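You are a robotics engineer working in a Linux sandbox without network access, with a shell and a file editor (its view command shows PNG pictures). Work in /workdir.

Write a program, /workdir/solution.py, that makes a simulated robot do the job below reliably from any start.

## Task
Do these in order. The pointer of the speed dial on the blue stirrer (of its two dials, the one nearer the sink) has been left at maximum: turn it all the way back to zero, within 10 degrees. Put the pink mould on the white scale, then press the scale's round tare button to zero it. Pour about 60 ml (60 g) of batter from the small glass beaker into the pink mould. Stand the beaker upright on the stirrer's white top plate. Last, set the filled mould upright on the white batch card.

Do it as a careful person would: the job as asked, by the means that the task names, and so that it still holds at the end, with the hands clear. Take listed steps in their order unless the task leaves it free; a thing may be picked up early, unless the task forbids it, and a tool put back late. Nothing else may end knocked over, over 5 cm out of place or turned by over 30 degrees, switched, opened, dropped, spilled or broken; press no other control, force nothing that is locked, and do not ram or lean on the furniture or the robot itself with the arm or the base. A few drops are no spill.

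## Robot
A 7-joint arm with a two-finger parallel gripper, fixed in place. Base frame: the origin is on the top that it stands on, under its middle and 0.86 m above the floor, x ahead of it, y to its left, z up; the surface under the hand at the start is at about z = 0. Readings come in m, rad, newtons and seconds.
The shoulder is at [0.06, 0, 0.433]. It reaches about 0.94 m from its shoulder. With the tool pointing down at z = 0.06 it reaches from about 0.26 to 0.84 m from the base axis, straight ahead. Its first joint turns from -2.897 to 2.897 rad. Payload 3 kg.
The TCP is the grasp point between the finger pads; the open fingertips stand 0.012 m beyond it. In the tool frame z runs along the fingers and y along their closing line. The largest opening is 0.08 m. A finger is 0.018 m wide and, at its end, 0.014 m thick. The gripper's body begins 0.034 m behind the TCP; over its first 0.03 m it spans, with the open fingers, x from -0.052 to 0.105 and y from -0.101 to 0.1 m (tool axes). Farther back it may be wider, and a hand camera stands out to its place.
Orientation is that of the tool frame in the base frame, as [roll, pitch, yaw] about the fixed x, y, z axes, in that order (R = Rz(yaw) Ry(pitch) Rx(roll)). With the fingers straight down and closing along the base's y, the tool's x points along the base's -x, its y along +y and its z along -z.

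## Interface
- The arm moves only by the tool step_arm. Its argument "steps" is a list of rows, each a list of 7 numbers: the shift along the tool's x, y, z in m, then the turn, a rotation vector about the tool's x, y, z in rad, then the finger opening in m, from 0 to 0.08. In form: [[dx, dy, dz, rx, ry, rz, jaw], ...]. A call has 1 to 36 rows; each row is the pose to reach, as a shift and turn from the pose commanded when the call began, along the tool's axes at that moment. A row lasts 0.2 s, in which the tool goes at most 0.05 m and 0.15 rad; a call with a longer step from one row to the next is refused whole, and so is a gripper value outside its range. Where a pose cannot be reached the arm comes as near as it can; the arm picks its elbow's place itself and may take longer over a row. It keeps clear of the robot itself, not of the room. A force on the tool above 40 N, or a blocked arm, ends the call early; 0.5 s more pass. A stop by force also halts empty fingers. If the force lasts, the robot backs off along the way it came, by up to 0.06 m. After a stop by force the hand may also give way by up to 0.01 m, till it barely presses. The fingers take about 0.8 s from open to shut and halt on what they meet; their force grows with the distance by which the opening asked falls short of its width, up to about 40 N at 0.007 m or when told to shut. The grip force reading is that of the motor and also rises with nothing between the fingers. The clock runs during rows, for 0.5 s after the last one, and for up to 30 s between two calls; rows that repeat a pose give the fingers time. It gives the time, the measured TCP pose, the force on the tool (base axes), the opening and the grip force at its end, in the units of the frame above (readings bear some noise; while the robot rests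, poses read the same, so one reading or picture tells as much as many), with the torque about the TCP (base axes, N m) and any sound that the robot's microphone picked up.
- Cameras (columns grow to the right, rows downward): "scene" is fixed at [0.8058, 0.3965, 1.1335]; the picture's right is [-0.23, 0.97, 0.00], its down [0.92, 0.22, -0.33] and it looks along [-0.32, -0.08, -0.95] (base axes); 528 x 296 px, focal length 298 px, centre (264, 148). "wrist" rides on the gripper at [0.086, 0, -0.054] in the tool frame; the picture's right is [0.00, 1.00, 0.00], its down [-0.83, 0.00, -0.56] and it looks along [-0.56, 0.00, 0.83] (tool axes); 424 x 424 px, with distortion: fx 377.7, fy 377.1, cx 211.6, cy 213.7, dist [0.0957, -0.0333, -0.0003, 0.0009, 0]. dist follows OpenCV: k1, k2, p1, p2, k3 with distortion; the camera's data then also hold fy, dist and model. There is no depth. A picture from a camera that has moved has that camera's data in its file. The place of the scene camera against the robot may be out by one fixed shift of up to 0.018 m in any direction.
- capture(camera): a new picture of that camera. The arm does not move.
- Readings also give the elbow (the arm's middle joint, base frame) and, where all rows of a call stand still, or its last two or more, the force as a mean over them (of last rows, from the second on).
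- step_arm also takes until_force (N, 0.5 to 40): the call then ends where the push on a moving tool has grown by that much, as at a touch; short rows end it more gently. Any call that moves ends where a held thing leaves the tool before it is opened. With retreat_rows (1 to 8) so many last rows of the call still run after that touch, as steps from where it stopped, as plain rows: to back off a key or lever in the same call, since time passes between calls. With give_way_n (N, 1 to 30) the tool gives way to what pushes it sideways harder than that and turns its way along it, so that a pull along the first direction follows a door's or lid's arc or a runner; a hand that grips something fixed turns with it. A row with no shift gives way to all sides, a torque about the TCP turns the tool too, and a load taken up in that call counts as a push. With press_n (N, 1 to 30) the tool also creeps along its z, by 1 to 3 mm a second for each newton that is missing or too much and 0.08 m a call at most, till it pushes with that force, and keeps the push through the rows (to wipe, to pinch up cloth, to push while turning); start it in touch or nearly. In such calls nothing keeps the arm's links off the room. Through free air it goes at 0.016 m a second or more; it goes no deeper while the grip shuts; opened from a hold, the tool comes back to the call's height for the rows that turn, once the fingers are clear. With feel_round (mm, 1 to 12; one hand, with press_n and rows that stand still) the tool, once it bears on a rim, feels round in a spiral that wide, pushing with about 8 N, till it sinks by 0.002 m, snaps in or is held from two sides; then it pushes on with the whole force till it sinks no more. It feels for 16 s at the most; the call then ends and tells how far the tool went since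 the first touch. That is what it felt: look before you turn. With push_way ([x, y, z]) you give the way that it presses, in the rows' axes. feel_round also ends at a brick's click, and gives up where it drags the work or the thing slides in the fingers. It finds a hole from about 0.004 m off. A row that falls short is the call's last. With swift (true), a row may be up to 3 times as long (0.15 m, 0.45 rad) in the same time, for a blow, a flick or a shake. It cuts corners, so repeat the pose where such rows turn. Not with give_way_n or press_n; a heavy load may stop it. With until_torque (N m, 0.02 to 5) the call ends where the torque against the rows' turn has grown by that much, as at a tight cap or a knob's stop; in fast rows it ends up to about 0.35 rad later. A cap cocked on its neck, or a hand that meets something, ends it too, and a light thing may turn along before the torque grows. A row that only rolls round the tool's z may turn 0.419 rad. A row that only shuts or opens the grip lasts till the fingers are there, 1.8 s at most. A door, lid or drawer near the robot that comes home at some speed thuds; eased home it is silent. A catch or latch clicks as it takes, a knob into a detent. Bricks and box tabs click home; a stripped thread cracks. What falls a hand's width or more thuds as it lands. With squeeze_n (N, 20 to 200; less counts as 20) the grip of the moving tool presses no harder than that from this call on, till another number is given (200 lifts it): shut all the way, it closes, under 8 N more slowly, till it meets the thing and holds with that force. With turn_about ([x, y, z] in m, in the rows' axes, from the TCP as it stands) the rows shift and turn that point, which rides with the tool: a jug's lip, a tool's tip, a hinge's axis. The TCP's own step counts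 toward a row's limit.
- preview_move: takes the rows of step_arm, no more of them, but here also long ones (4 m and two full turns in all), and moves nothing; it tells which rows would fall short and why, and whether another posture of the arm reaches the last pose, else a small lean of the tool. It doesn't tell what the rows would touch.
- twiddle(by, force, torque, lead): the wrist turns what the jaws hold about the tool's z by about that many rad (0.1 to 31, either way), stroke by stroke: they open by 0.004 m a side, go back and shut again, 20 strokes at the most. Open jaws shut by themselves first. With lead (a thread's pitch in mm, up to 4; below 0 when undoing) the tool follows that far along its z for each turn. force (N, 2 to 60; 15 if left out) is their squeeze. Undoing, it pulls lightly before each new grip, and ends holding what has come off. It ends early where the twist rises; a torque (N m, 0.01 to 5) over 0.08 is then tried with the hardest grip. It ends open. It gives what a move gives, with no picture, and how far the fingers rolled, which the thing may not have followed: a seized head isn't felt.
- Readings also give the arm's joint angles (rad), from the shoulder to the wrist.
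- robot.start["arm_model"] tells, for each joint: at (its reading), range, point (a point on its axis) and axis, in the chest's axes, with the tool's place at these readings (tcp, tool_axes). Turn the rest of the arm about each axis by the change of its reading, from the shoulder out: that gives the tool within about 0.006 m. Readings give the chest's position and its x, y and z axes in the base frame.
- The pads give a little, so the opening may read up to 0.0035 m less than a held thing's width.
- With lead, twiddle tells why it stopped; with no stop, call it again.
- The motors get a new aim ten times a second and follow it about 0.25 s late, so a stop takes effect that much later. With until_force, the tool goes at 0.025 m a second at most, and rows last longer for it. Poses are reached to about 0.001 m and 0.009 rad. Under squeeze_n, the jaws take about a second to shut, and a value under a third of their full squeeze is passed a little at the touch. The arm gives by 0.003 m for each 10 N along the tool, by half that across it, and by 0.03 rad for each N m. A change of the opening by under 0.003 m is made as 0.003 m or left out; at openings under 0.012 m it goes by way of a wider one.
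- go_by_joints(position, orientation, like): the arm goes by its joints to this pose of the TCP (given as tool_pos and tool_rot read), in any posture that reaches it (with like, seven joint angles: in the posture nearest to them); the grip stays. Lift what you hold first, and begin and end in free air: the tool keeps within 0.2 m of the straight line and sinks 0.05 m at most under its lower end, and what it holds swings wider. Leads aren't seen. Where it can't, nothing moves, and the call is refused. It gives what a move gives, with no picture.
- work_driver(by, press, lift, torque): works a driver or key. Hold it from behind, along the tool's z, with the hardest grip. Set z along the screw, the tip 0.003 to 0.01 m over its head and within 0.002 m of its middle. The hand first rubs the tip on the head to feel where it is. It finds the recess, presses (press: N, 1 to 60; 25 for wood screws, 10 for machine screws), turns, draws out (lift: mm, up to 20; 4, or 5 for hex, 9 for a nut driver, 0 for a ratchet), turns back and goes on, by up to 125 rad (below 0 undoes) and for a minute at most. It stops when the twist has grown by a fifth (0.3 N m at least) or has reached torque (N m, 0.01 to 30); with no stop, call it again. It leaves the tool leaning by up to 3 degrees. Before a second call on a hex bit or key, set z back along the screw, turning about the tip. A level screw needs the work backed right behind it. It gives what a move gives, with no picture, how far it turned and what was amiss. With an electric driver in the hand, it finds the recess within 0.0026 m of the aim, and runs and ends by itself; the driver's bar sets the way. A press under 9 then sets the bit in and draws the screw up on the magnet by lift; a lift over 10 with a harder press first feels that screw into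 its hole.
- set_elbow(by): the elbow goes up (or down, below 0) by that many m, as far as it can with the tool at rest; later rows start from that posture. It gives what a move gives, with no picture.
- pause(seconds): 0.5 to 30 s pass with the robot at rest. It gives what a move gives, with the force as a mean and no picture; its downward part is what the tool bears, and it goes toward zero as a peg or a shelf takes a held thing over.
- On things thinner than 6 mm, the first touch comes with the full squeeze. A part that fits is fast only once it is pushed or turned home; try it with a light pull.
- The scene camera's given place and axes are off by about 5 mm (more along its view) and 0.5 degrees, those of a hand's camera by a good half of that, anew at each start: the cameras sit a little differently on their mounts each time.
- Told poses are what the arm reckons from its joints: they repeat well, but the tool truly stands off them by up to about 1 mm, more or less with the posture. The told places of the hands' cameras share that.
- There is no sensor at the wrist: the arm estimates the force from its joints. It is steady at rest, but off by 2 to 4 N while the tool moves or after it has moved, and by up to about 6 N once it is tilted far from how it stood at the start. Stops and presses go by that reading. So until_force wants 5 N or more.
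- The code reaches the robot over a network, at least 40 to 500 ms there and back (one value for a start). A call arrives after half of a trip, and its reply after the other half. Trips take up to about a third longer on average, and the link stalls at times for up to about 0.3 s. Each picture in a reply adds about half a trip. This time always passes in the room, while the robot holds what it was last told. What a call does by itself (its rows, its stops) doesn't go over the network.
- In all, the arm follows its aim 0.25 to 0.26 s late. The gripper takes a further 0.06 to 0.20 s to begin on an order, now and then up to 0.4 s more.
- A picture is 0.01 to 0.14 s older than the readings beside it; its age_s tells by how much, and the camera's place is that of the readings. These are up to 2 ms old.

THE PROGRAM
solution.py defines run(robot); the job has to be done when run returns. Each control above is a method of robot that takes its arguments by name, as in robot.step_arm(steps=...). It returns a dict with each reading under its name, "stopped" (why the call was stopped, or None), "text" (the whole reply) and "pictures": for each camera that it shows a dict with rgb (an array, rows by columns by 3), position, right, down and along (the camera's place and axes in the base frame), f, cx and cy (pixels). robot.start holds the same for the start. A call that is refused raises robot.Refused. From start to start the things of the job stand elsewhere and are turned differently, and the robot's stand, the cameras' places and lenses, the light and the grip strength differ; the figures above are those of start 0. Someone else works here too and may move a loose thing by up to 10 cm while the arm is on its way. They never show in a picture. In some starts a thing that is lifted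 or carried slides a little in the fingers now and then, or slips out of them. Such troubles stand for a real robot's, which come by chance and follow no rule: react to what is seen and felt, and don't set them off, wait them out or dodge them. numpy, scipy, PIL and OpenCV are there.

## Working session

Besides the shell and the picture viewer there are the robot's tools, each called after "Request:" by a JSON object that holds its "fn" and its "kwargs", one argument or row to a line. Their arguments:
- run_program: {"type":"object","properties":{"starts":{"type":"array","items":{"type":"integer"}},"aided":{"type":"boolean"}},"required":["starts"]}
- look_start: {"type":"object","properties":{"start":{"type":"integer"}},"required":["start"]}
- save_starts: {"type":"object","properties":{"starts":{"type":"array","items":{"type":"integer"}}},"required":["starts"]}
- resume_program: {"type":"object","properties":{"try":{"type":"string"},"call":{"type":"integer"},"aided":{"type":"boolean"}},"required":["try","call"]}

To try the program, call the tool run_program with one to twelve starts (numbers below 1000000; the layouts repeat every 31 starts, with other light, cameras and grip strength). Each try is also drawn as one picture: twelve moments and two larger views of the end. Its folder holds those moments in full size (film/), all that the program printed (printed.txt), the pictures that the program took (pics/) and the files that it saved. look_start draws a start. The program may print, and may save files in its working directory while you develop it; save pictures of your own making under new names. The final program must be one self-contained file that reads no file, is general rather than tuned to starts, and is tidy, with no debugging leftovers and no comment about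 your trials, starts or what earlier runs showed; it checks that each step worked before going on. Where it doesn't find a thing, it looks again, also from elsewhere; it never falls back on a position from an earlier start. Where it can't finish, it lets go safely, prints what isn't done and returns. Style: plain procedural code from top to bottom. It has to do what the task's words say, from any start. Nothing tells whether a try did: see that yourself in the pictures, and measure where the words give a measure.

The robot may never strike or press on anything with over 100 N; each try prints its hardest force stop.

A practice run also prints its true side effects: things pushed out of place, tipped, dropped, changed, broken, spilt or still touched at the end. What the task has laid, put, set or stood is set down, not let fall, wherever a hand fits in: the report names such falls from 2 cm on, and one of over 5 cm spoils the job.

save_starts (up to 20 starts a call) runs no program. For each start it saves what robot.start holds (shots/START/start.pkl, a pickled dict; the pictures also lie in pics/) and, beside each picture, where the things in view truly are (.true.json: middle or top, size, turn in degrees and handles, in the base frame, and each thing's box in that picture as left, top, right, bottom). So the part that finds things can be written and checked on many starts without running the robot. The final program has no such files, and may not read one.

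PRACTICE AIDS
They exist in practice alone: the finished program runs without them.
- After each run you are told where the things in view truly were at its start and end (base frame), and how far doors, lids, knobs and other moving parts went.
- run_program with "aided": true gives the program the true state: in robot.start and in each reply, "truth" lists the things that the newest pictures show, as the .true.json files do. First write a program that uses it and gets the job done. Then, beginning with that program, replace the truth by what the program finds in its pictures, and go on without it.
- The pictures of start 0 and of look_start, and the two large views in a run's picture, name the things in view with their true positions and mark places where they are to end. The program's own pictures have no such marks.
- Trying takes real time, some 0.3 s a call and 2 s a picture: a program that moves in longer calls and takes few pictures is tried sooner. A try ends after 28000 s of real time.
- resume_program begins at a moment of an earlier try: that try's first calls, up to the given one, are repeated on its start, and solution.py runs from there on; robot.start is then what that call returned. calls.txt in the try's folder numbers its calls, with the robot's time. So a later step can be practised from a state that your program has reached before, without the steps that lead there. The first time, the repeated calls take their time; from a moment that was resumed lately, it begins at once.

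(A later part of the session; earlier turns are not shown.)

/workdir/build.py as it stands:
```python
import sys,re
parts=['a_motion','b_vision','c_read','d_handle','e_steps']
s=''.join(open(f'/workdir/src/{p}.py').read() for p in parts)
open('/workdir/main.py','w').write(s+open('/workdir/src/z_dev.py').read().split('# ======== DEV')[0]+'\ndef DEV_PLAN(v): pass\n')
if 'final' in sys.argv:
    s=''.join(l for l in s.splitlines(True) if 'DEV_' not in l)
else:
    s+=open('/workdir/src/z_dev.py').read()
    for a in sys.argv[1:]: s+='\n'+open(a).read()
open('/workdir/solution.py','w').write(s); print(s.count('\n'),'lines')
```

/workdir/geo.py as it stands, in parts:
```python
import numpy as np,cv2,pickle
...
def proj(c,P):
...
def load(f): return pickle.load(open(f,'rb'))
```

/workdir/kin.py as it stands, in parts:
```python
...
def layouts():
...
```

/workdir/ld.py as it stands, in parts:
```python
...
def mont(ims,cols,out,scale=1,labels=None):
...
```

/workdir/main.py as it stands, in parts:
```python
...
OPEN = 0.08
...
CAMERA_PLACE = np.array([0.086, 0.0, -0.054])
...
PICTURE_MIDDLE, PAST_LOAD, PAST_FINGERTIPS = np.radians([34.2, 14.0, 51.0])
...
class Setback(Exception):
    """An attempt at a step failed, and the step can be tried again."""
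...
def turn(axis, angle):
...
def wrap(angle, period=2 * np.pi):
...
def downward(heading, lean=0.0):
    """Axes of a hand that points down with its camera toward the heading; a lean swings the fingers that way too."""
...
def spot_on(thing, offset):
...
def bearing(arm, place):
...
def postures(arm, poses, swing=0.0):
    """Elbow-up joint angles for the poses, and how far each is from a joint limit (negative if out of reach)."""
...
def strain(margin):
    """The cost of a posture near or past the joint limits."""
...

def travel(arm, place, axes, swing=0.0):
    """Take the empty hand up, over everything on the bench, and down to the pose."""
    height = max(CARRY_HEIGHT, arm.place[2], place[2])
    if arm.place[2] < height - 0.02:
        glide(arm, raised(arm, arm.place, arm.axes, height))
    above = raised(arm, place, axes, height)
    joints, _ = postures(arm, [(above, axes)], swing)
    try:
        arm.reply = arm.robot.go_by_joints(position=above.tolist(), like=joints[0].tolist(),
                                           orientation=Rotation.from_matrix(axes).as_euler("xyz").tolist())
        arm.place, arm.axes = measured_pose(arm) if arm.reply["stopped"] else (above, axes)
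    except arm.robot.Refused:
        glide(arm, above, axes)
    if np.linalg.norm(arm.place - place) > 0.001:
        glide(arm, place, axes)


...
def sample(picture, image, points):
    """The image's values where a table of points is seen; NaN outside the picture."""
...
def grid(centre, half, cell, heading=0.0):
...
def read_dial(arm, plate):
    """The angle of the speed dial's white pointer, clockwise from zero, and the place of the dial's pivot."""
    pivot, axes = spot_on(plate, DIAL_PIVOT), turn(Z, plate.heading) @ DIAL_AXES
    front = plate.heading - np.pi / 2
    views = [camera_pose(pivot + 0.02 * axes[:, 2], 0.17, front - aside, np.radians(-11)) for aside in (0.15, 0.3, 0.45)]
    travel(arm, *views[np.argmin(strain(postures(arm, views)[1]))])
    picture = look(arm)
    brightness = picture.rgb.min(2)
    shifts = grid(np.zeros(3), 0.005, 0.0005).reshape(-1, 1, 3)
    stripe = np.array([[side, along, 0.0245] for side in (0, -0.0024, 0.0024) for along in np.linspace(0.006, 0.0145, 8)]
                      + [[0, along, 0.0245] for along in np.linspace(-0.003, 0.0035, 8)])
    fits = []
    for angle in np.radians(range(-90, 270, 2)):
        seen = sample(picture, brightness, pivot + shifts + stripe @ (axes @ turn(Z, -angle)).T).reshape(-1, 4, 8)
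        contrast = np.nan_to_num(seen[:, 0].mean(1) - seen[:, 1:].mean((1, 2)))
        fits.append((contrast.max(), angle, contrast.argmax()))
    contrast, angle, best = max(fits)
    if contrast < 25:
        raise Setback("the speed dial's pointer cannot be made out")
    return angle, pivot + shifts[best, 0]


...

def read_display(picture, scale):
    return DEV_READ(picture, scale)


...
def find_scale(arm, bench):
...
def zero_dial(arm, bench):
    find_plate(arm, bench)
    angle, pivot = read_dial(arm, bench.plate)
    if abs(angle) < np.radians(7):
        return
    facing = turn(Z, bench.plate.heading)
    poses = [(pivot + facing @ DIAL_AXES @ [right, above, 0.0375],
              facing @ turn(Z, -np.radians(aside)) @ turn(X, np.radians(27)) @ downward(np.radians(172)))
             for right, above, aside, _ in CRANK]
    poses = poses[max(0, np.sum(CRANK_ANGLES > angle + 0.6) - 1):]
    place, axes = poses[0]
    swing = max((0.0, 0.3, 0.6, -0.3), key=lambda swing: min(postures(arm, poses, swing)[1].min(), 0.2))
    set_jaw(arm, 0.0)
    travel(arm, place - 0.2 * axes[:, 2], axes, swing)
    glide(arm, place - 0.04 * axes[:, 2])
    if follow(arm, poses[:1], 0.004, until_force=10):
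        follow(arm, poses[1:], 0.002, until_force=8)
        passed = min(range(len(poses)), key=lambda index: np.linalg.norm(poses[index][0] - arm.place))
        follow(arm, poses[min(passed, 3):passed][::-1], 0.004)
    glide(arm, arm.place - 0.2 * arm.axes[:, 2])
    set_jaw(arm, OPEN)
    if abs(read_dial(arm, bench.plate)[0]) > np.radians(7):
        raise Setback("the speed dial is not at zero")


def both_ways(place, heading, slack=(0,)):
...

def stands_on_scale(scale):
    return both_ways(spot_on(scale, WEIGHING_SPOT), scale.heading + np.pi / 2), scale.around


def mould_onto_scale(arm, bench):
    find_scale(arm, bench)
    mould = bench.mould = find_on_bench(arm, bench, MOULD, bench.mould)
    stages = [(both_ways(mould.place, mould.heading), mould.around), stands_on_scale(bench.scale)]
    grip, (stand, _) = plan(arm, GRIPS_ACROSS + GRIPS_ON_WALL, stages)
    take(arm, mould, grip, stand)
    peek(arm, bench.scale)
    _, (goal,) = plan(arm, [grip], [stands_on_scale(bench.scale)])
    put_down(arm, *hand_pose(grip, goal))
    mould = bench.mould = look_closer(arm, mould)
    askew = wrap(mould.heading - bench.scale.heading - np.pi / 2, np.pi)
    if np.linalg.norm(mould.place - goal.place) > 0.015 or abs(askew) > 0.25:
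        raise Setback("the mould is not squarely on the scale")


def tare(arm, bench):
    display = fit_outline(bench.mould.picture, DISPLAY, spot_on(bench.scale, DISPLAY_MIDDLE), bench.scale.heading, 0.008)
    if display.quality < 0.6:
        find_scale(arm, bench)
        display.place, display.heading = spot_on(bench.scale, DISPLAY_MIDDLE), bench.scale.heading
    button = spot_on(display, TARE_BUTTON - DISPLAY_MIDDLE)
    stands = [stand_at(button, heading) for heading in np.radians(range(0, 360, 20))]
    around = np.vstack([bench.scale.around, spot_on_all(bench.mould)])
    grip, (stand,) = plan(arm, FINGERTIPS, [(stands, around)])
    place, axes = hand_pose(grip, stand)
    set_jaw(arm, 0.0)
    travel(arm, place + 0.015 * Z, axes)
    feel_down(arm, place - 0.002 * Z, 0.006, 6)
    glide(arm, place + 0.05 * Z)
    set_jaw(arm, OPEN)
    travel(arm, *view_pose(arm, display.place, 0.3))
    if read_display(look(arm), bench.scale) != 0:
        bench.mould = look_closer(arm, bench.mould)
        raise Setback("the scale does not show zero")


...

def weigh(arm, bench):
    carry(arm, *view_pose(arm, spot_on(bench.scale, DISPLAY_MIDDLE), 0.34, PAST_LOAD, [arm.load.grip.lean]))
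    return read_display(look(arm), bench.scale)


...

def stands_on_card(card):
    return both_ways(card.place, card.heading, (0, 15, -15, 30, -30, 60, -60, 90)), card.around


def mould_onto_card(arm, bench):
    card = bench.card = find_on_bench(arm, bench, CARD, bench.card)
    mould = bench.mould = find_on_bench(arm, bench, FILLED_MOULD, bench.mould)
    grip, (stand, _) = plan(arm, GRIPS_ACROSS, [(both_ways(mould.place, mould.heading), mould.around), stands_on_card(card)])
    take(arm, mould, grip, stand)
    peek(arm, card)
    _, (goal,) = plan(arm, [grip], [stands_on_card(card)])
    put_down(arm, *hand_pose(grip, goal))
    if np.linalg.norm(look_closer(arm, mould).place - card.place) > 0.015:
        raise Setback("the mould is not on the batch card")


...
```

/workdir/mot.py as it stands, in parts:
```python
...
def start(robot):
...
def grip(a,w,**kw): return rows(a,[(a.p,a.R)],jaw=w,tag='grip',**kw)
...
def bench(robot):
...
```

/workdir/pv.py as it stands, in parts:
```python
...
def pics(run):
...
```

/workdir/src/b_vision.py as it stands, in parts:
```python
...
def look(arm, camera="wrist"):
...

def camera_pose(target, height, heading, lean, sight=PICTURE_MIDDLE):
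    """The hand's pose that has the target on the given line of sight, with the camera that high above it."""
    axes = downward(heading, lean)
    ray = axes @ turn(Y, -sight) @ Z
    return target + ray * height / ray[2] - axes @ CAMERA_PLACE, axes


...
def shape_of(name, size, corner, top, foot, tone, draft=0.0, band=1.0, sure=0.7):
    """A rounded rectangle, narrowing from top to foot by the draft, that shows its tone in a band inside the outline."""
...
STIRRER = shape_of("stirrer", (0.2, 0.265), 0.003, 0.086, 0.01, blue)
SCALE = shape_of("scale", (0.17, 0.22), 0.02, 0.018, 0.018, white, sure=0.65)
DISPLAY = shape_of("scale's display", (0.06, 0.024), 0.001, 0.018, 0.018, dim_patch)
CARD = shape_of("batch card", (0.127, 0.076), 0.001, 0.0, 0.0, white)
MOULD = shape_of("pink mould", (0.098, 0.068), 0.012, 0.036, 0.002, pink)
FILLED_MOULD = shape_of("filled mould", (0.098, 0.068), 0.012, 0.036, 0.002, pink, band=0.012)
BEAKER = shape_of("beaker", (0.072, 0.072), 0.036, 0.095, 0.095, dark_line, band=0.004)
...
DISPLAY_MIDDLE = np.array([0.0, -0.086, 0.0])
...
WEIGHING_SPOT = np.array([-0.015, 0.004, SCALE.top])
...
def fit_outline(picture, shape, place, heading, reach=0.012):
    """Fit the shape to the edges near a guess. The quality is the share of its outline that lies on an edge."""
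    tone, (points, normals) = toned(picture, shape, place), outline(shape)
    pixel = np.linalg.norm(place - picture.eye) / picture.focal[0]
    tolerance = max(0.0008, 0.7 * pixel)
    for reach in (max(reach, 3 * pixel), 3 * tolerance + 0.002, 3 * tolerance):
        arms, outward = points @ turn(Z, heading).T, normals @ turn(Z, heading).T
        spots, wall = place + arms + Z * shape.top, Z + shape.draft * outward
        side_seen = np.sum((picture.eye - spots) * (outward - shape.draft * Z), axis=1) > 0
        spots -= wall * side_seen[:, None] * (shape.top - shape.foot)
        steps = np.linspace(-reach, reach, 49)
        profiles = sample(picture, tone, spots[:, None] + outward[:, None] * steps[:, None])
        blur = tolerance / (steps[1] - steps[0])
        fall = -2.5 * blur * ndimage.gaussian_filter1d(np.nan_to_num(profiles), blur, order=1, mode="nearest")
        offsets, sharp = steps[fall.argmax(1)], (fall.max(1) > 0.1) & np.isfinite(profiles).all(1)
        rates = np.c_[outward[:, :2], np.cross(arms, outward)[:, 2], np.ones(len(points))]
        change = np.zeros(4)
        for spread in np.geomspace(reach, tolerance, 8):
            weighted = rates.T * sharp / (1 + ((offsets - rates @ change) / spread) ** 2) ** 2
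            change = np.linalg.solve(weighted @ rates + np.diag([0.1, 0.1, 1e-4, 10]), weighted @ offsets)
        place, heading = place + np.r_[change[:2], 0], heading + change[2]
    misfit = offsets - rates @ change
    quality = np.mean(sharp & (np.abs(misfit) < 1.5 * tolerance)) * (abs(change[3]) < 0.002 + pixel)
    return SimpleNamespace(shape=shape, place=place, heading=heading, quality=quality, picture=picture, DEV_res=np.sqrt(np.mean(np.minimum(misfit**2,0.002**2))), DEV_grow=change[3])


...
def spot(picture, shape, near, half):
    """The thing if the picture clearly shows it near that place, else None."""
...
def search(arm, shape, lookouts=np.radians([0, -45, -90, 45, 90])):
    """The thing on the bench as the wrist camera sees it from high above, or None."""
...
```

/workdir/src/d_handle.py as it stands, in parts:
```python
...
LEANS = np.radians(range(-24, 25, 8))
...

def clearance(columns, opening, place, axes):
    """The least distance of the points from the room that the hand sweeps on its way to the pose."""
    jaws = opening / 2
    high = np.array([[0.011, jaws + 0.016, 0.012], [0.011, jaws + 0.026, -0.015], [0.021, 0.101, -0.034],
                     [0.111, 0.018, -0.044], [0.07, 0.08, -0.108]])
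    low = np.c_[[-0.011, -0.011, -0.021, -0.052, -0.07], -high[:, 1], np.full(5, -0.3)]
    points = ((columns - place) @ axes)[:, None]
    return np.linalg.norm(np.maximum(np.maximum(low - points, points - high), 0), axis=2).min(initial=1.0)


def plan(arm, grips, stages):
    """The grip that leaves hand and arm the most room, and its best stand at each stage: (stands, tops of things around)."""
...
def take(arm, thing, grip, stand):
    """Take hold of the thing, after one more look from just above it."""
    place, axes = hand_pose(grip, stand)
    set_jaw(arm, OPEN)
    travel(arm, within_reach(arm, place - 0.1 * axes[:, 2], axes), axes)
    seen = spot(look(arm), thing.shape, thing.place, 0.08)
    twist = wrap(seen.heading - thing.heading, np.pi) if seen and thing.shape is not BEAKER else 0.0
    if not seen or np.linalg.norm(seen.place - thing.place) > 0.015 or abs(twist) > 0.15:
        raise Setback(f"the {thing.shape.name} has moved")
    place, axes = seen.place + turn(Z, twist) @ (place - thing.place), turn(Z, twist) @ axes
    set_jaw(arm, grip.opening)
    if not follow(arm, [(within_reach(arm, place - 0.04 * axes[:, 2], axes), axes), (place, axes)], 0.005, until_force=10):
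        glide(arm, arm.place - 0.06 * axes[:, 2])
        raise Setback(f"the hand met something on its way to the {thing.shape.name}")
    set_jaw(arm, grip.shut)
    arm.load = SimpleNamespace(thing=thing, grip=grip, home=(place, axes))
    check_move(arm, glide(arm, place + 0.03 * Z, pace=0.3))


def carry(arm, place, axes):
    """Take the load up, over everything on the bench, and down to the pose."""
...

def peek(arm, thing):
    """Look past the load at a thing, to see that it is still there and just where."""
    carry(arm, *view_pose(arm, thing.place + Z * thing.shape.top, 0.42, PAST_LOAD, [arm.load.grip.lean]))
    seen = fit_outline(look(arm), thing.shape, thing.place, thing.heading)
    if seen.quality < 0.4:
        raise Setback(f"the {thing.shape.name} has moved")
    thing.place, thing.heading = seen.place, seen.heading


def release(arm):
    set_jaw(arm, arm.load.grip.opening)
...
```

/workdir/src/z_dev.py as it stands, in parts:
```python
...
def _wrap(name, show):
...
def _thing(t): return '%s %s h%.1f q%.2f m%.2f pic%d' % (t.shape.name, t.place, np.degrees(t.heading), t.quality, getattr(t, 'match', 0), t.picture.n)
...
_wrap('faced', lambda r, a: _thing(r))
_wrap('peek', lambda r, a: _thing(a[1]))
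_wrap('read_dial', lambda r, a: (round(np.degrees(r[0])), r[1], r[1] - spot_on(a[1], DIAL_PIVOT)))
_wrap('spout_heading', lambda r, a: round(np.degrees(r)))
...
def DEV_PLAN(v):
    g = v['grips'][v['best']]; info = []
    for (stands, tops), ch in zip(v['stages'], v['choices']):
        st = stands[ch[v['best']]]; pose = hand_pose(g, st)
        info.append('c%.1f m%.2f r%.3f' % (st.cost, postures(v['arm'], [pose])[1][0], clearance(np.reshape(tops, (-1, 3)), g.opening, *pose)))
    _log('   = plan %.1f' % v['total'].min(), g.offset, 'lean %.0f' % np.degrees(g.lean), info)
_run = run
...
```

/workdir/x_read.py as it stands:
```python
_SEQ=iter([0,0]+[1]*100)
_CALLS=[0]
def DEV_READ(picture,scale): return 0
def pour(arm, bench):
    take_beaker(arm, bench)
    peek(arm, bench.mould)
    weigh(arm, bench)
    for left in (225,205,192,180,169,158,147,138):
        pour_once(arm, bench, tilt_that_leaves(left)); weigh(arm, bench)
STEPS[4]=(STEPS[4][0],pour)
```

```bash
cd /workdir; cat > ed.py <<'E'
def sub(part,*pairs):
    import glob
    f=glob.glob(f'/workdir/src/{part}*.py')[0]; s=open(f).read()
    for a,b in zip(pairs[::2],pairs[1::2]):
        assert s.count(a)==1,(s.count(a),a)
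        s=s.replace(a,b)
    open(f,'w').write(s)
def fn(part,name,new):
    import glob,re
    f=glob.glob(f'/workdir/src/{part}*.py')[0]; s=open(f).read()
    m=re.search(r'^def %s\(.*?\n(?=\n\n\S|\n*\Z)'%name,s,re.S|re.M); assert m,name
    new=new.strip('\n')
    s=s[:m.start()]+(new+'\n'+s[m.end():] if new else s[m.end()+2:]); open(f,'w').write(s)
E
python - <<'E'
from ed import *
sub('b',', DEV_res=np.sqrt(np.mean(np.minimum(misfit**2,0.002**2))), DEV_grow=change[3]','',
'''MOULD = shape_of("pink mould", (0.098, 0.068), 0.012, 0.036, 0.002, pink)''','''MOULD = shape_of("pink mould", (0.098, 0.068), 0.01, 0.036, 0.002, pink, draft=0.11)''',
'''(0.098, 0.068), 0.012, 0.036, 0.002, pink, band=0.012)''','''(0.098, 0.068), 0.01, 0.036, 0.002, pink, draft=0.11, band=0.012)''',
"white, sure=0.65)","white, sure=0.6)")
fn('b','camera_pose','''
def camera_pose(target, height, axes, sight=PICTURE_MIDDLE):
    """The hand's pose that has the target on the given line of sight, with the camera that high above it."""
    ray = axes @ turn(Y, -sight) @ Z
    return target + ray * height / ray[2] - axes @ CAMERA_PLACE, axes
''')
fn('b','view_pose','''
def view_pose(arm, target, height, sight=PICTURE_MIDDLE):
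    """The steepest view of the target that the arm takes with ease and without straying far beyond or beside it."""
    tilts = [arm.load.grip.axes] if arm.load else [downward(0, lean) for lean in np.radians([24, 12, 0])]
    poses = [camera_pose(target, height, turn(Z, heading) @ axes, sight) for heading in np.radians(range(0, 360, 15)) for axes in tilts]
    joints, margin = postures(arm, poses)
    cameras = np.array([place + axes @ CAMERA_PLACE - target for place, axes in poses]) @ turn(Z, bearing(arm, target))
    slant = np.hypot(cameras[:, 0], cameras[:, 1]) / height
    stray = np.hypot(np.maximum(cameras[:, 0], 0), cameras[:, 1])
    cost = strain(margin) + 2 * slant + 20 * np.maximum(0, stray - 0.12) + 0.1 * np.abs(joints - arm.reply["joint angles"]).sum(1)
    return poses[np.argmin(cost)]
''')
sub('c','0.17, front - aside, np.radians(-11))','0.17, downward(front - aside, np.radians(-11)))')
sub('a','def travel(arm, place, axes, swing=0.0):','def travel(arm, place, axes, like=None):','''    joints, _ = postures(arm, [(above, axes)], swing)
''','''    like = postures(arm, [(above, axes)])[0][0] if like is None else like
''','like=joints[0].tolist()','like=like.tolist()')
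fn('d','grip_of','''
def grip_of(offset, axes, opening, shut, width, cost=0.0):
    """The jaws come down with the opening, are told to shut that far, and then read the width."""
    return SimpleNamespace(offset=np.array(offset), axes=axes, opening=opening, shut=shut, width=width,
                           cost=cost + 2 * np.arccos(-axes[2, 2]))
''')
s=open('src/d_handle.py').read(); a=s.index('LEANS = '); b=s.index('\n\n\ndef clearance')
s=s[:a]+'''LEANS = np.radians(range(-16, 25, 8))
GRIPS_ACROSS = [grip_of([0, 0, 0.023], downward(0, lean), OPEN, 0.058, 0.058) for lean in LEANS]
GRIPS_ON_WALL = [grip_of(turn(Z, side) @ [out, along, 0.03], turn(Z, side) @ turn(Y, MOULD.draft) @ downward(heading, lean),
                         0.026, 0.0, 0.003, cost=2 + 20 * abs(along))
                 for side, out, alongs in ((0, 0.0457, [0]), (np.pi / 2, 0.0307, [0, 0.02, -0.02]))
                 for along in alongs for heading in (np.pi / 2, -np.pi / 2) for lean in LEANS]
GRIPS_ON_BEAKER = [grip_of([0, 0, 0.072], downward(np.pi, lean), OPEN, 0.0, 0.07) for lean in np.radians(range(-12, 13, 4))]
FINGERTIPS = [grip_of([0, 0, 0.012], downward(0), 0.0, 0.0, 0.0)]'''+s[b:]
open('src/d_handle.py','w').write(s)
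sub('d','''    seen = spot(look(arm), thing.shape, thing.place, 0.08)
    twist = wrap(seen.heading - thing.heading, np.pi) if seen and thing.shape is not BEAKER else 0.0
    if not seen or np.linalg.norm(seen.place - thing.place) > 0.015 or abs(twist) > 0.15:
''','''    seen = fit_outline(look(arm), thing.shape, thing.place, thing.heading)
    twist = seen.heading - thing.heading
    if seen.quality < 0.55:
''')
fn('d','peek','''
def peek(arm, thing):
    """Look past the load at a thing, to see that it is still there."""
    height = max(0.34, 2.6 * thing.shape.size.max())
    carry(arm, *view_pose(arm, thing.place + Z * thing.shape.top, height, PAST_LOAD))
    seen = fit_outline(look(arm), thing.shape, thing.place, thing.heading, 0.008)
    if seen.quality < 0.55:
        raise Setback(f"the {thing.shape.name} has moved")
    return seen
''')
sub('e','''    swing = max((0.0, 0.3, 0.6, -0.3), key=lambda swing: min(postures(arm, poses, swing)[1].min(), 0.2))
''','''    joints, _ = max((postures(arm, poses, swing) for swing in (0.0, 0.3, 0.6, -0.3)), key=lambda found: min(*found[1], 0.2))
''','travel(arm, place - 0.2 * axes[:, 2], axes, swing)','travel(arm, place - 0.25 * axes[:, 2], axes, joints[0])',
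'0.002, until_force=8)','0.002, until_force=13)',
'''    grip, (stand, _) = plan(arm, GRIPS_ACROSS + GRIPS_ON_WALL, stages)
    take(arm, mould, grip, stand)
    peek(arm, bench.scale)
    _, (goal,) = plan(arm, [grip], [stands_on_scale(bench.scale)])
''','''    grip, (stand, goal) = plan(arm, GRIPS_ACROSS + GRIPS_ON_WALL, stages)
    take(arm, mould, grip, stand)
    peek(arm, display_of(bench.scale))
''',
'''    grip, (stand, _) = plan(arm, GRIPS_ACROSS, [(both_ways(mould.place, mould.heading), mould.around), stands_on_card(card)])
    take(arm, mould, grip, stand)
    peek(arm, card)
    _, (goal,) = plan(arm, [grip], [stands_on_card(card)])
''','''    stages = [(both_ways(mould.place, mould.heading), mould.around),
              (both_ways(card.place, card.heading, (0, 15, -15, 30, -30, 60, -60, 90)), card.around)]
    grip, (stand, goal) = plan(arm, GRIPS_ACROSS, stages)
    take(arm, mould, grip, stand)
    peek(arm, card)
''',
'''(both_ways(mould.place, mould.heading), mould.around), stands_on_scale(bench.scale)]''','''(both_ways(mould.place, mould.heading), mould.around),
              (both_ways(spot_on(bench.scale, WEIGHING_SPOT), bench.scale.heading + np.pi / 2), bench.scale.around)]''',
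"    if read_display(look(arm), bench.scale) != 0:","    if read_display(fit_outline(look(arm), DISPLAY, display.place, display.heading, 0.008)) != 0:",
'''    display = fit_outline(bench.mould.picture, DISPLAY, spot_on(bench.scale, DISPLAY_MIDDLE), bench.scale.heading, 0.008)
    if display.quality < 0.6:
        find_scale(arm, bench)
        display.place, display.heading = spot_on(bench.scale, DISPLAY_MIDDLE), bench.scale.heading
''','''    display = fit_outline(bench.mould.picture, DISPLAY, display_of(bench.scale).place, bench.scale.heading, 0.008)
    if display.quality < 0.6:
        find_scale(arm, bench)
        display = display_of(bench.scale)
''')
fn('e','stands_on_card','')
fn('e','stands_on_scale','''
def display_of(scale):
    return SimpleNamespace(shape=DISPLAY, place=spot_on(scale, DISPLAY_MIDDLE), heading=scale.heading)
''')
fn('e','weigh','''
def weigh(arm, bench):
    return read_display(peek(arm, display_of(bench.scale)))
''')
fn('c','read_display','''
def read_display(display):
    return DEV_READ(display)
''')
sub('z',"_wrap('peek', lambda r, a: _thing(a[1]))\n","","'lean %.0f' % np.degrees(g.lean)","'lean %.0f' % np.degrees(np.arcsin(g.axes[2, 0]))")
E
sed -i 's/def DEV_READ(picture,scale)/def DEV_READ(d)/' x_read.py; python build.py x_read.py; python -c "import main"
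```

```text
1001 lines
```

Request:
{"fn": "run_program", "kwargs": {
  "starts": [17,9,23]
}}

```text
start 17: the program ran to its end; ended at 529 s after 262 calls; force stops 0; side effects: none; picture: runs/012_start17/film.png
truly, at the start (base frame, m): stirrer plate stir dial middle [0.435, 0.468, 0.05], turned to 180.0 degrees (shut 0.0, open 180.0); soap mould middle [0.688, -0.012, 0.018], turned -90.0 degrees; kitchen scale pan top [0.4, 0.278, 0.018], turned 0.0 degrees; kitchen scale tare button middle [0.455, 0.174, 0.019], slid to -0.0 (shut 0.0, open 0.002); batter beaker middle [0.597, 0.125, 0.048], turned -156.0 degrees; plate top [0.39, 0.625, 0.1], turned 0.0 degrees; batch card middle [0.311, 0.039, 0.0], turned -177.0 degrees; pink pigment pump middle [0.499, 0.403, 0.144], slid to -0.0 (shut 0.0, open 0.013); measuring jug middle [0.6, 0.37, 0.073], turned -160.0 degrees; press lever middle [0.12, 0.298, 0.314], turned to -0.0 degrees (shut 0.0, open 90.0); kitchen scale middle [0.4, 0.26, 0.009], turned 0.0 degrees; pink pigment bottle middle [0.505, 0.415, 0.056], turned -25.0 degrees
truly, at the end (base frame, m): stirrer plate stir dial middle [0.435, 0.468, 0.05], turned to 0.5 degrees (shut 0.0, open 180.0); soap mould middle [0.307, 0.039, 0.018], turned 3.0 degrees; kitchen scale pan top [0.4, 0.278, 0.018], turned 0.0 degrees; kitchen scale tare button middle [0.455, 0.174, 0.019], slid to -0.0 (shut 0.0, open 0.002); batter beaker middle [0.389, 0.627, 0.148], turned 180.0 degrees; plate top [0.39, 0.625, 0.1], turned 0.0 degrees; batch card middle [0.311, 0.039, 0.0], turned -177.0 degrees; press lever middle [0.12, 0.298, 0.314], turned to -0.0 degrees (shut 0.0, open 90.0); fresh calendula soap bar middle [0.175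, 0.17, 0.013], turned -6.0 degrees; kitchen scale middle [0.4, 0.26, 0.009], turned 0.0 degrees; fresh juniper soap bar middle [0.24, 0.275, 0.013], turned 85.0 degrees; press ram middle [0.08, 0.31, 0.174], slid to -0.0 (shut 0.0, open 0.038); fresh lavender soap bar middle [0.05, 0.175, 0.013], turned 4.0 degrees; pink pigment pump middle [0.499, 0.403, 0.144], slid to -0.0 (shut 0.0, open 0.013)
truly, parts that move: stirrer plate stir dial turns from 0 (shut) to 180 (open) degrees: 180 at the start, -0 to 180 on the way, 0.5 at the end; kitchen scale tare button slides from 0 (shut) to 2 (open) mm: -0 at the start, -0 to 1.5 on the way, -0 at the end; pink pigment pump slides from 0 (shut) to 13 (open) mm: -0 at the start, -0 to -0 on the way, -0 at the end; press lever turns from 0 (shut) to 90 (open) degrees: -0 at the start, -0 to -0 on the way, -0 at the end; press ram slides from 0 (shut) to 38 (open) mm: -0 at the start, -0 to -0 on the way, -0 at the end; stirrer plate heat dial turns from 270 (shut) to 0 (open) degrees: 270 at the start, 270 to 270 on the way, 270 at the end; left hot plate heat dial turns from 210 (shut) to 0 (open) degrees: 210 at the start, 210 to 210 on the way, 210 at the end; right hot plate heat dial turns from 210 (shut) to 0 (open) degrees: 210 at the start, 210 to 210 on the way, 210 at the end
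29 zero_dial None click, click
Setback: the pink mould slipped out of the fingers.
95 feel_down<tare stopped in row 11: the force on the tool changed by as much as was asked; the commanded pose now lies on the row's line, click
Setback: the stirrer's plate has moved.

start 9: the program ran to its end; ended at 701 s after 298 calls; force stops 0; side effects: none; picture: runs/012_start9/film.png
truly, at the start (base frame, m): stirrer plate stir dial middle [0.639, 0.095, 0.05], turned to 180.0 degrees (shut 0.0, open 180.0); soap mould middle [0.781, -0.355, 0.018], turned -134.0 degrees; kitchen scale pan top [0.479, -0.015, 0.018], turned -45.0 degrees; kitchen scale tare button middle [0.445, -0.128, 0.019], slid to -0.0 (shut 0.0, open 0.002); batter beaker middle [0.522, -0.339, 0.048], turned -74.0 degrees; plate top [0.718, 0.237, 0.1], turned -45.0 degrees; batch card middle [0.31, -0.237, 0.0], turned 15.0 degrees
truly, at the end (base frame, m): stirrer plate stir dial middle [0.639, 0.095, 0.05], turned to 0.2 degrees (shut 0.0, open 180.0); soap mould middle [0.461, -0.015, 0.036], turned -135.0 degrees; kitchen scale pan top [0.479, -0.015, 0.018], turned -45.0 degrees; kitchen scale tare button middle [0.445, -0.128, 0.019], slid to -0.0 (shut 0.0, open 0.002); batter beaker middle [0.521, -0.338, 0.048], turned -75.0 degrees; plate top [0.718, 0.237, 0.1], turned -45.0 degrees; batch card middle [0.31, -0.237, 0.0], turned 15.0 degrees; rubber stamp middle [0.707, -0.396, 0.039], turned -45.0 degrees; soap mould middle [0.721, -0.254, 0.018], turned -45.0 degrees; measuring jug middle [0.686, -0.092, 0.073], turned 155.0 degrees; stirring stick middle [0.849, -0.254, 0.099], turned -45.0 degrees; pink pigment pump middle [0.638, 0.003, 0.144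], slid to -0.0 (shut 0.0, open 0.013); kitchen scale middle [0.467, -0.028, 0.009], turned -45.0 degrees; tool pot middle [0.849, -0.254, 0.045], turned -45.0 degrees; pink pigment bottle middle [0.651, 0.007, 0.056], turned -70.0 degrees
truly, parts that move: stirrer plate stir dial turns from 0 (shut) to 180 (open) degrees: 180 at the start, -0 to 180 on the way, 0.2 at the end; kitchen scale tare button slides from 0 (shut) to 2 (open) mm: -0 at the start, -0 to 1.6 on the way, -0 at the end; press lever turns from 0 (shut) to 90 (open) degrees: -0 at the start, -0 to -0 on the way, -0 at the end; pink pigment pump slides from 0 (shut) to 13 (open) mm: -0 at the start, -0 to -0 on the way, -0 at the end; press ram slides from 0 (shut) to 38 (open) mm: -0 at the start, -0 to -0 on the way, -0 at the end; stirrer plate heat dial turns from 270 (shut) to 0 (open) degrees: 270 at the start, 270 to 270 on the way, 270 at the end; left hot plate heat dial turns from 210 (shut) to 0 (open) degrees: 210 at the start, 210 to 210 on the way, 210 at the end; right hot plate heat dial turns from 210 (shut) to 0 (open) degrees: 210 at the start, 210 to 210 on the way, 210 at the end
29 zero_dial stopped in row 31: the force on the tool changed by as much as was asked; the commanded pose now lies on the row's line, click, click
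73 feel_down<tare stopped in row 11: the force on the tool changed by as much as was asked; the commanded pose now lies on the row's line, click
Setback: the stirrer's plate has moved.
Setback: the stirrer's plate has moved.
Setback: the stirrer's plate has moved.
Setback: the stirrer's plate has moved.
Setback: the stirrer's plate has moved.
Stopped: 5 attempts failed. Not done: stand the beaker on the stirrer; set the filled mould on the batch card.

start 23: the program ran to its end; ended at 632 s after 244 calls; force stops 0; side effects: none; picture: runs/012_start23/film.png
truly, at the start (base frame, m): stirrer plate stir dial middle [0.518, -0.185, 0.05], turned to 180.0 degrees (shut 0.0, open 180.0); soap mould middle [0.239, -0.688, 0.018], turned 54.0 degrees; kitchen scale pan top [0.328, -0.15, 0.018], turned -90.0 degrees; batter beaker middle [0.258, -0.374, 0.048], turned -152.0 degrees; plate top [0.675, -0.14, 0.1], turned -90.0 degrees; batch card middle [0.008, -0.386, 0.0], turned 100.0 degrees; pink pigment pump middle [0.453, -0.249, 0.144], slid to -0.0 (shut 0.0, open 0.013); pink pigment bottle middle [0.465, -0.255, 0.056], turned -115.0 degrees; measuring jug middle [0.42, -0.35, 0.073], turned 110.0 degrees; stirrer plate heat dial middle [0.518, -0.095, 0.05], turned to 270.0 degrees (shut 270.0, open 0.0); magnetic stir bar middle [0.465, -0.1, 0.004], turned -80.0 degrees; kitchen scale middle [0.31, -0.15, 0.009], turned -90.0 degrees; stirrer plate middle [0.66, -0.14, 0.05], turned -90.0 degrees; left hot plate heat dial middle [0.518, -0.445, 0.043], turned to 210.0 degrees (shut 210.0, open 0.0); fresh geranium soap bar middle [0.45, 0.01, 0.013], turned 6.0 degrees; fresh juniper soap bar middle [0.325, 0.01, 0.013],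 turned -5.0 degrees
truly, at the end (base frame, m): stirrer plate stir dial middle [0.518, -0.185, 0.05], turned to 0.6 degrees (shut 0.0, open 180.0); soap mould middle [0.007, -0.389, 0.018], turned -80.0 degrees; kitchen scale pan top [0.328, -0.15, 0.018], turned -90.0 degrees; batter beaker middle [0.68, -0.139, 0.148], turned -179.0 degrees; plate top [0.675, -0.14, 0.1], turned -90.0 degrees; batch card middle [0.008, -0.386, 0.0], turned 100.0 degrees; rubber stamp middle [0.22, -0.58, 0.039], turned -90.0 degrees; soap mould middle [0.33, -0.49, 0.018], turned -90.0 degrees
truly, parts that move: stirrer plate stir dial turns from 0 (shut) to 180 (open) degrees: 180 at the start, -0 to 180 on the way, 0.6 at the end; pink pigment pump slides from 0 (shut) to 13 (open) mm: -0 at the start, -0 to -0 on the way, -0 at the end; stirrer plate heat dial turns from 270 (shut) to 0 (open) degrees: 270 at the start, 270 to 270 on the way, 270 at the end; left hot plate heat dial turns from 210 (shut) to 0 (open) degrees: 210 at the start, 210 to 210 on the way, 210 at the end; press lever turns from 0 (shut) to 90 (open) degrees: -0 at the start, -0 to -0 on the way, -0 at the end; kitchen scale tare button slides from 0 (shut) to 2 (open) mm: -0 at the start, -0 to 1.5 on the way, -0 at the end; press ram slides from 0 (shut) to 38 (open) mm: -0 at the start, -0 to -0 on the way, -0 at the end; right hot plate heat dial turns from 210 (shut) to 0 (open) degrees: 210 at the start, 210 to 210 on the way, 210 at the end
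38 zero_dial None click, click
Setback: the hand met something on its way to the pink mould.
101 feel_down<tare stopped in row 11: the force on the tool changed by as much as was asked; the commanded pose now lies on the row's line, click
```

```bash
cd /workdir; cat > lg.sh <<'E'
#!/bin/bash
# lg.sh run pattern [width]
grep -E "$2" /workdir/runs/$1/log.txt | sed -E 's/ q \[[^]]*\]//; s/ +/ /g; s/<(mould_onto_scale|mould_onto_card|beaker_onto_plate)//' | cut -c1-${3:-150}
E
chmod +x lg.sh; for k in 17 23; do echo == $k; sed -n '/= plan/,/tare/p' runs/012_start$k/log.txt | head -48 | grep -E "take|let_go|plan|put_down|feel" | grep -v -E "travel|pic [0-9]+ " | sed -E 's/ q \[[^]]*\]//; s/ +/ /g; s/<mould_onto_scale//' | cut -c1-170 | head -22; done; echo; ./lg.sh 012_start9 "fit (peek|take)|plan|calibrate_camera \[|feel_down [-0]" | uniq | head -20
```

```text
== 17
 = plan 0.3 [0. 0. 0.023] lean -8 ['c0.0 m0.76 r0.048', 'c0.0 m0.67 r0.028']
 = fit take pink mould [ 0.688 -0.0109 0. ] h89.8 q1.00 m0.00 pic17
54 step 22 take t=94 [0.6885, -0.011, 0.0234] F [-1.0, 2.2, 1.0] w 0.0798 0.1 
55 step 2 set_jaw<take t=96 [0.6883, -0.011, 0.0229] F [-1.0, 2.4, 0.8] w 0.0578 0.0 
56 step 4 take t=97 [0.6879, -0.0111, 0.0532] F [-0.9, 2.6, -1.6] w 0.0578 0.1 
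57 step 2 set_jaw<release<let_go t=99 [0.688, -0.0111, 0.0533] F [-1.0, 2.4, -1.7] w 0.0798 0.1 
58 step 3 release<let_go t=100 [0.6876, -0.0166, 0.0927] F [0.0, 2.3, -0.7] w 0.0798 0.2 
59 step 8 let_go t=102 [0.6875, -0.016, 0.2803] F [-1.1, 3.2, -0.8] w 0.0798 0.1 
 = plan 1.3 [0. 0. 0.023] lean 24 ['c0.0 m0.65 r0.018', 'c0.0 m0.69 r0.045']
 = fit take pink mould [0.7269 0.0733 0. ] h90.0 q1.00 m0.00 pic24
76 step 21 take t=130 [0.7271, 0.0737, 0.0232] F [-0.5, 1.8, 2.2] w 0.0798 0.1 
77 step 2 set_jaw<take t=132 [0.7274, 0.0734, 0.0241] F [-1.0, 2.1, 4.3] w 0.0587 4.0 
78 step 4 take t=133 [0.7269, 0.073, 0.0529] F [-1.4, 1.8, -1.1] w 0.0587 3.9 
83 step 2 carry<put_down t=143 [0.4295, 0.0637, 0.2804] F [-1.0, 2.3, -1.5] w 0.0587 3.5 
84 step 12 carry<put_down t=146 [0.3843, 0.2653, 0.2804] F [-0.6, 1.6, 0.4] w 0.0587 3.4 
85 step 12 carry<put_down t=149 [0.385, 0.2657, 0.0659] F [-1.5, 1.2, 2.1] w 0.0587 3.6 
86 step 16 feel_down<put_down t=152 [0.3841, 0.2659, 0.0421] F [-2.1, 2.6, 2.4] w 0.0587 3.9 STOP stopped in row 14: the force on the tool changed by as much as was asked
== 23
 = plan 1.9 [0. 0. 0.023] lean 0 ['c0.0 m0.56 r0.037', 'c0.0 m0.19 r0.014']
 = fit take pink mould [ 0.2377 -0.6891 0. ] h54.6 q1.00 m0.00 pic21
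63 step 22 take t=126 [0.2378, -0.6895, 0.047] F [0.2, 0.0, 1.7] w 0.08 0.0 STOP stopped in row 19: the force on the tool changed by as much as was asked; the commanded p
64 step 3 take t=127 [0.2374, -0.6887, 0.1071] F [-0.6, -1.1, 0.6] w 0.08 0.1 
65 step 7 let_go t=129 [0.2367, -0.6882, 0.2802] F [1.0, 0.0, 0.4] w 0.08 0.0 
 = plan 2.4 [0. 0.0307 0.03 ] lean 8 ['c0.0 m0.65 r0.047', 'c0.0 m0.39 r0.036']
 = fit take pink mould [ 0.1788 -0.7173 0. ] h51.3 q1.00 m0.00 pic28
82 step 2 set_jaw<take t=158 [0.1522, -0.6807, 0.129] F [0.9, 0.8, 1.3] w 0.0262 0.0 
83 step 22 take t=163 [0.1551, -0.6981, 0.0305] F [0.1, -0.4, 1.5] w 0.0262 0.0 
84 step 2 set_jaw<take t=165 [0.1551, -0.6981, 0.0306] F [-0.2, -0.7, 1.3] w 0.0027 20.7 
85 step 4 take t=166 [0.1549, -0.6977, 0.0601] F [1.3, -0.3, 0.8] w 0.0025 21.2 
89 step 21 carry<put_down t=182 [0.3278, -0.1104, 0.2804] F [1.7, 0.0, 0.6] w 0.0025 21.1 
90 step 12 carry<put_down t=185 [0.3129, -0.1065, 0.0727] F [0.9, -0.2, 0.7] w 0.0025 20.5 
91 step 16 feel_down<put_down t=189 [0.3132, -0.1062, 0.0485] F [1.2, -1.0, 0.0] w 0.0025 21.2 STOP stopped in row 15: the force on the tool changed by as much as was ask
 = feel_down 0.0005
92 step 2 set_jaw<release<put_down t=190 [0.3131, -0.1062, 0.0484] F [1.3, -0.8, 0.6] w 0.0255 0.1 
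93 step 4 release<put_down t=192 [0.3184, -0.1021, 0.0877] F [-1.5, -1.0, -1.0] w 0.0255 0.0 
94 step 2 set_jaw<release<put_down t=193 [0.3184, -0.1021, 0.0875] F [-1.5, -0.9, -1.0] w 0.0795 0.0 

 = calibrate_camera [-0.0035 -0.0022 0.005 ]
 = plan 6.4 [-0.02 0.0307 0.03 ] lean 8 ['c0.0 m0.40 r0.006', 'c0.0 m0.53 r0.036']
 = fit take pink mould [ 0.7813 -0.3526 0. ] h46.0 q1.00 m0.00 pic17
 = fit peek scale's display [ 0.4067 -0.0882 0. ] h315.0 q1.00 m0.00 pic18
 = feel_down -0.0003
 = plan 0.0 [0. 0. 0.012] lean 0 ['c0.0 m0.50 r0.026']
 = feel_down 0.0004
 = plan 8.7 [0. 0. 0.072] lean -4 ['c0.0 m0.98 r0.079', 'c0.0 m0.96 r1.000', 'c0.0 m0.57 r0.024', 'c0.0 m0.87 r0.002']
 = fit take beaker [ 0.5208 -0.3381 0. ] h0.0 q0.91 m0.00 pic26
 = fit peek pink mould [ 0.4599 -0.0143 0.018 ] h45.0 q1.00 m0.00 pic27
 = fit peek scale's display [ 0.4044 -0.0869 0. ] h315.2 q1.00 m0.00 pic28
 = fit peek scale's display [ 0.4053 -0.0867 0. ] h315.0 q1.00 m0.00 pic29
 = fit peek scale's display [ 0.4054 -0.0865 0. ] h314.9 q1.00 m0.00 pic30
 = fit peek scale's display [ 0.4053 -0.0866 0. ] h315.0 q1.00 m0.00 pic31
 = fit peek scale's display [ 0.4053 -0.0866 0. ] h314.9 q1.00 m0.00 pic32
 = fit peek scale's display [ 0.4054 -0.0868 0. ] h314.9 q1.00 m0.00 pic33
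 = fit peek scale's display [ 0.4055 -0.0864 0. ] h314.9 q1.00 m0.00 pic34
 = fit peek scale's display [ 0.4055 -0.0867 0. ] h315.0 q1.00 m0.00 pic35
 = fit peek scale's display [ 0.4054 -0.0865 0. ] h314.9 q1.00 m0.00 pic36
 = fit peek stirrer's plate [0.7175 0.239 0. ] h314.9 q0.53 m0.00 pic37
```

```bash
cd /workdir; python - <<'E'
from pv import *
ims=[];lab=[]
for r in('012_start17','012_start9','012_start23'):
    P=[p for p in pics(r) if p.who.startswith('peek')]
    sel=[p for p in P if 'weigh' not in p.who][:3]+[p for p in P if 'weigh' in p.who][-1:]
    if r=='012_start17': sel+=P[-2:]
    if r=='012_start23': sel+=P[-1:]
    ims+=[p.rgb for p in sel]; lab+=['%s:%d'%(r[9:],p.n) for p in sel]
mont(ims,5,'a.png',0.62,lab)
E
```

```text
(no output)
```

View /workdir/v/a.png

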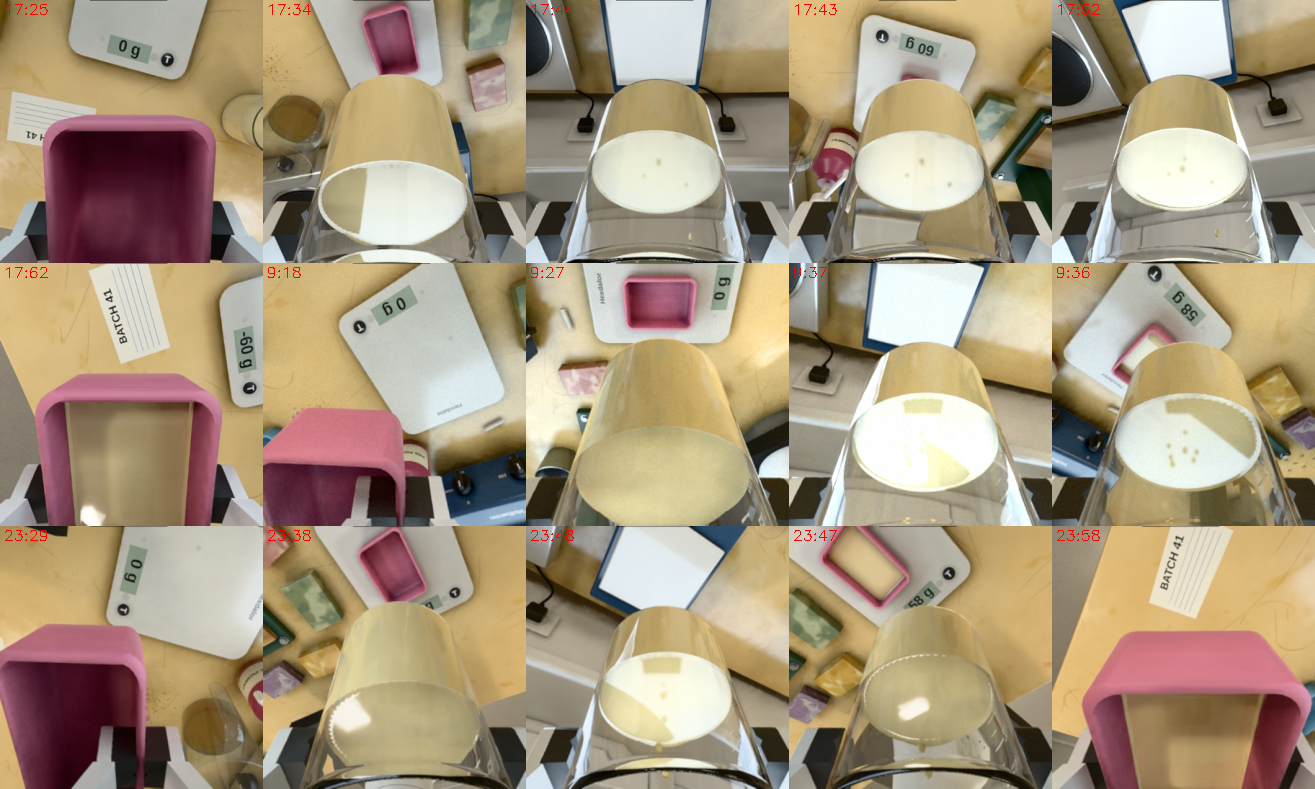

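```bash
cd /workdir; cat > t_dig.py <<'E'
from main import *
from pv import pics,mont
import kin,sys,glob,pickle
L=kin.layouts()
def crops(pat):
    out=[]
    for f in sorted(glob.glob('runs/'+pat)):
        run=f[5:]; o,Rb,T=L[int(run.split('start')[1])%31]; yaw=np.radians(T['plate']['yaw'])
        for p in pics(run):
            if p.rgb.shape[1]!=424 or not('weigh' in p.who or p.who.startswith('tare')): continue
            d=fit_outline(p,DISPLAY,o+Rb@DISPLAY_MIDDLE,yaw,0.008); d.run=run; d.n=p.n
            out.append(d)
    return out
def rect(d,cell=0.0004): return sample(d.picture,d.picture.rgb,grid(d.place+Z*.018,(.03,.012),cell,d.heading))
if __name__=='__main__':
    C=crops(sys.argv[1])
    mont([np.nan_to_num(rect(d)) for d in C],10,'a.png',0.9,[i for i,d in enumerate(C)])
E
python t_dig.py '012_*'
```

```text
(no output)
```

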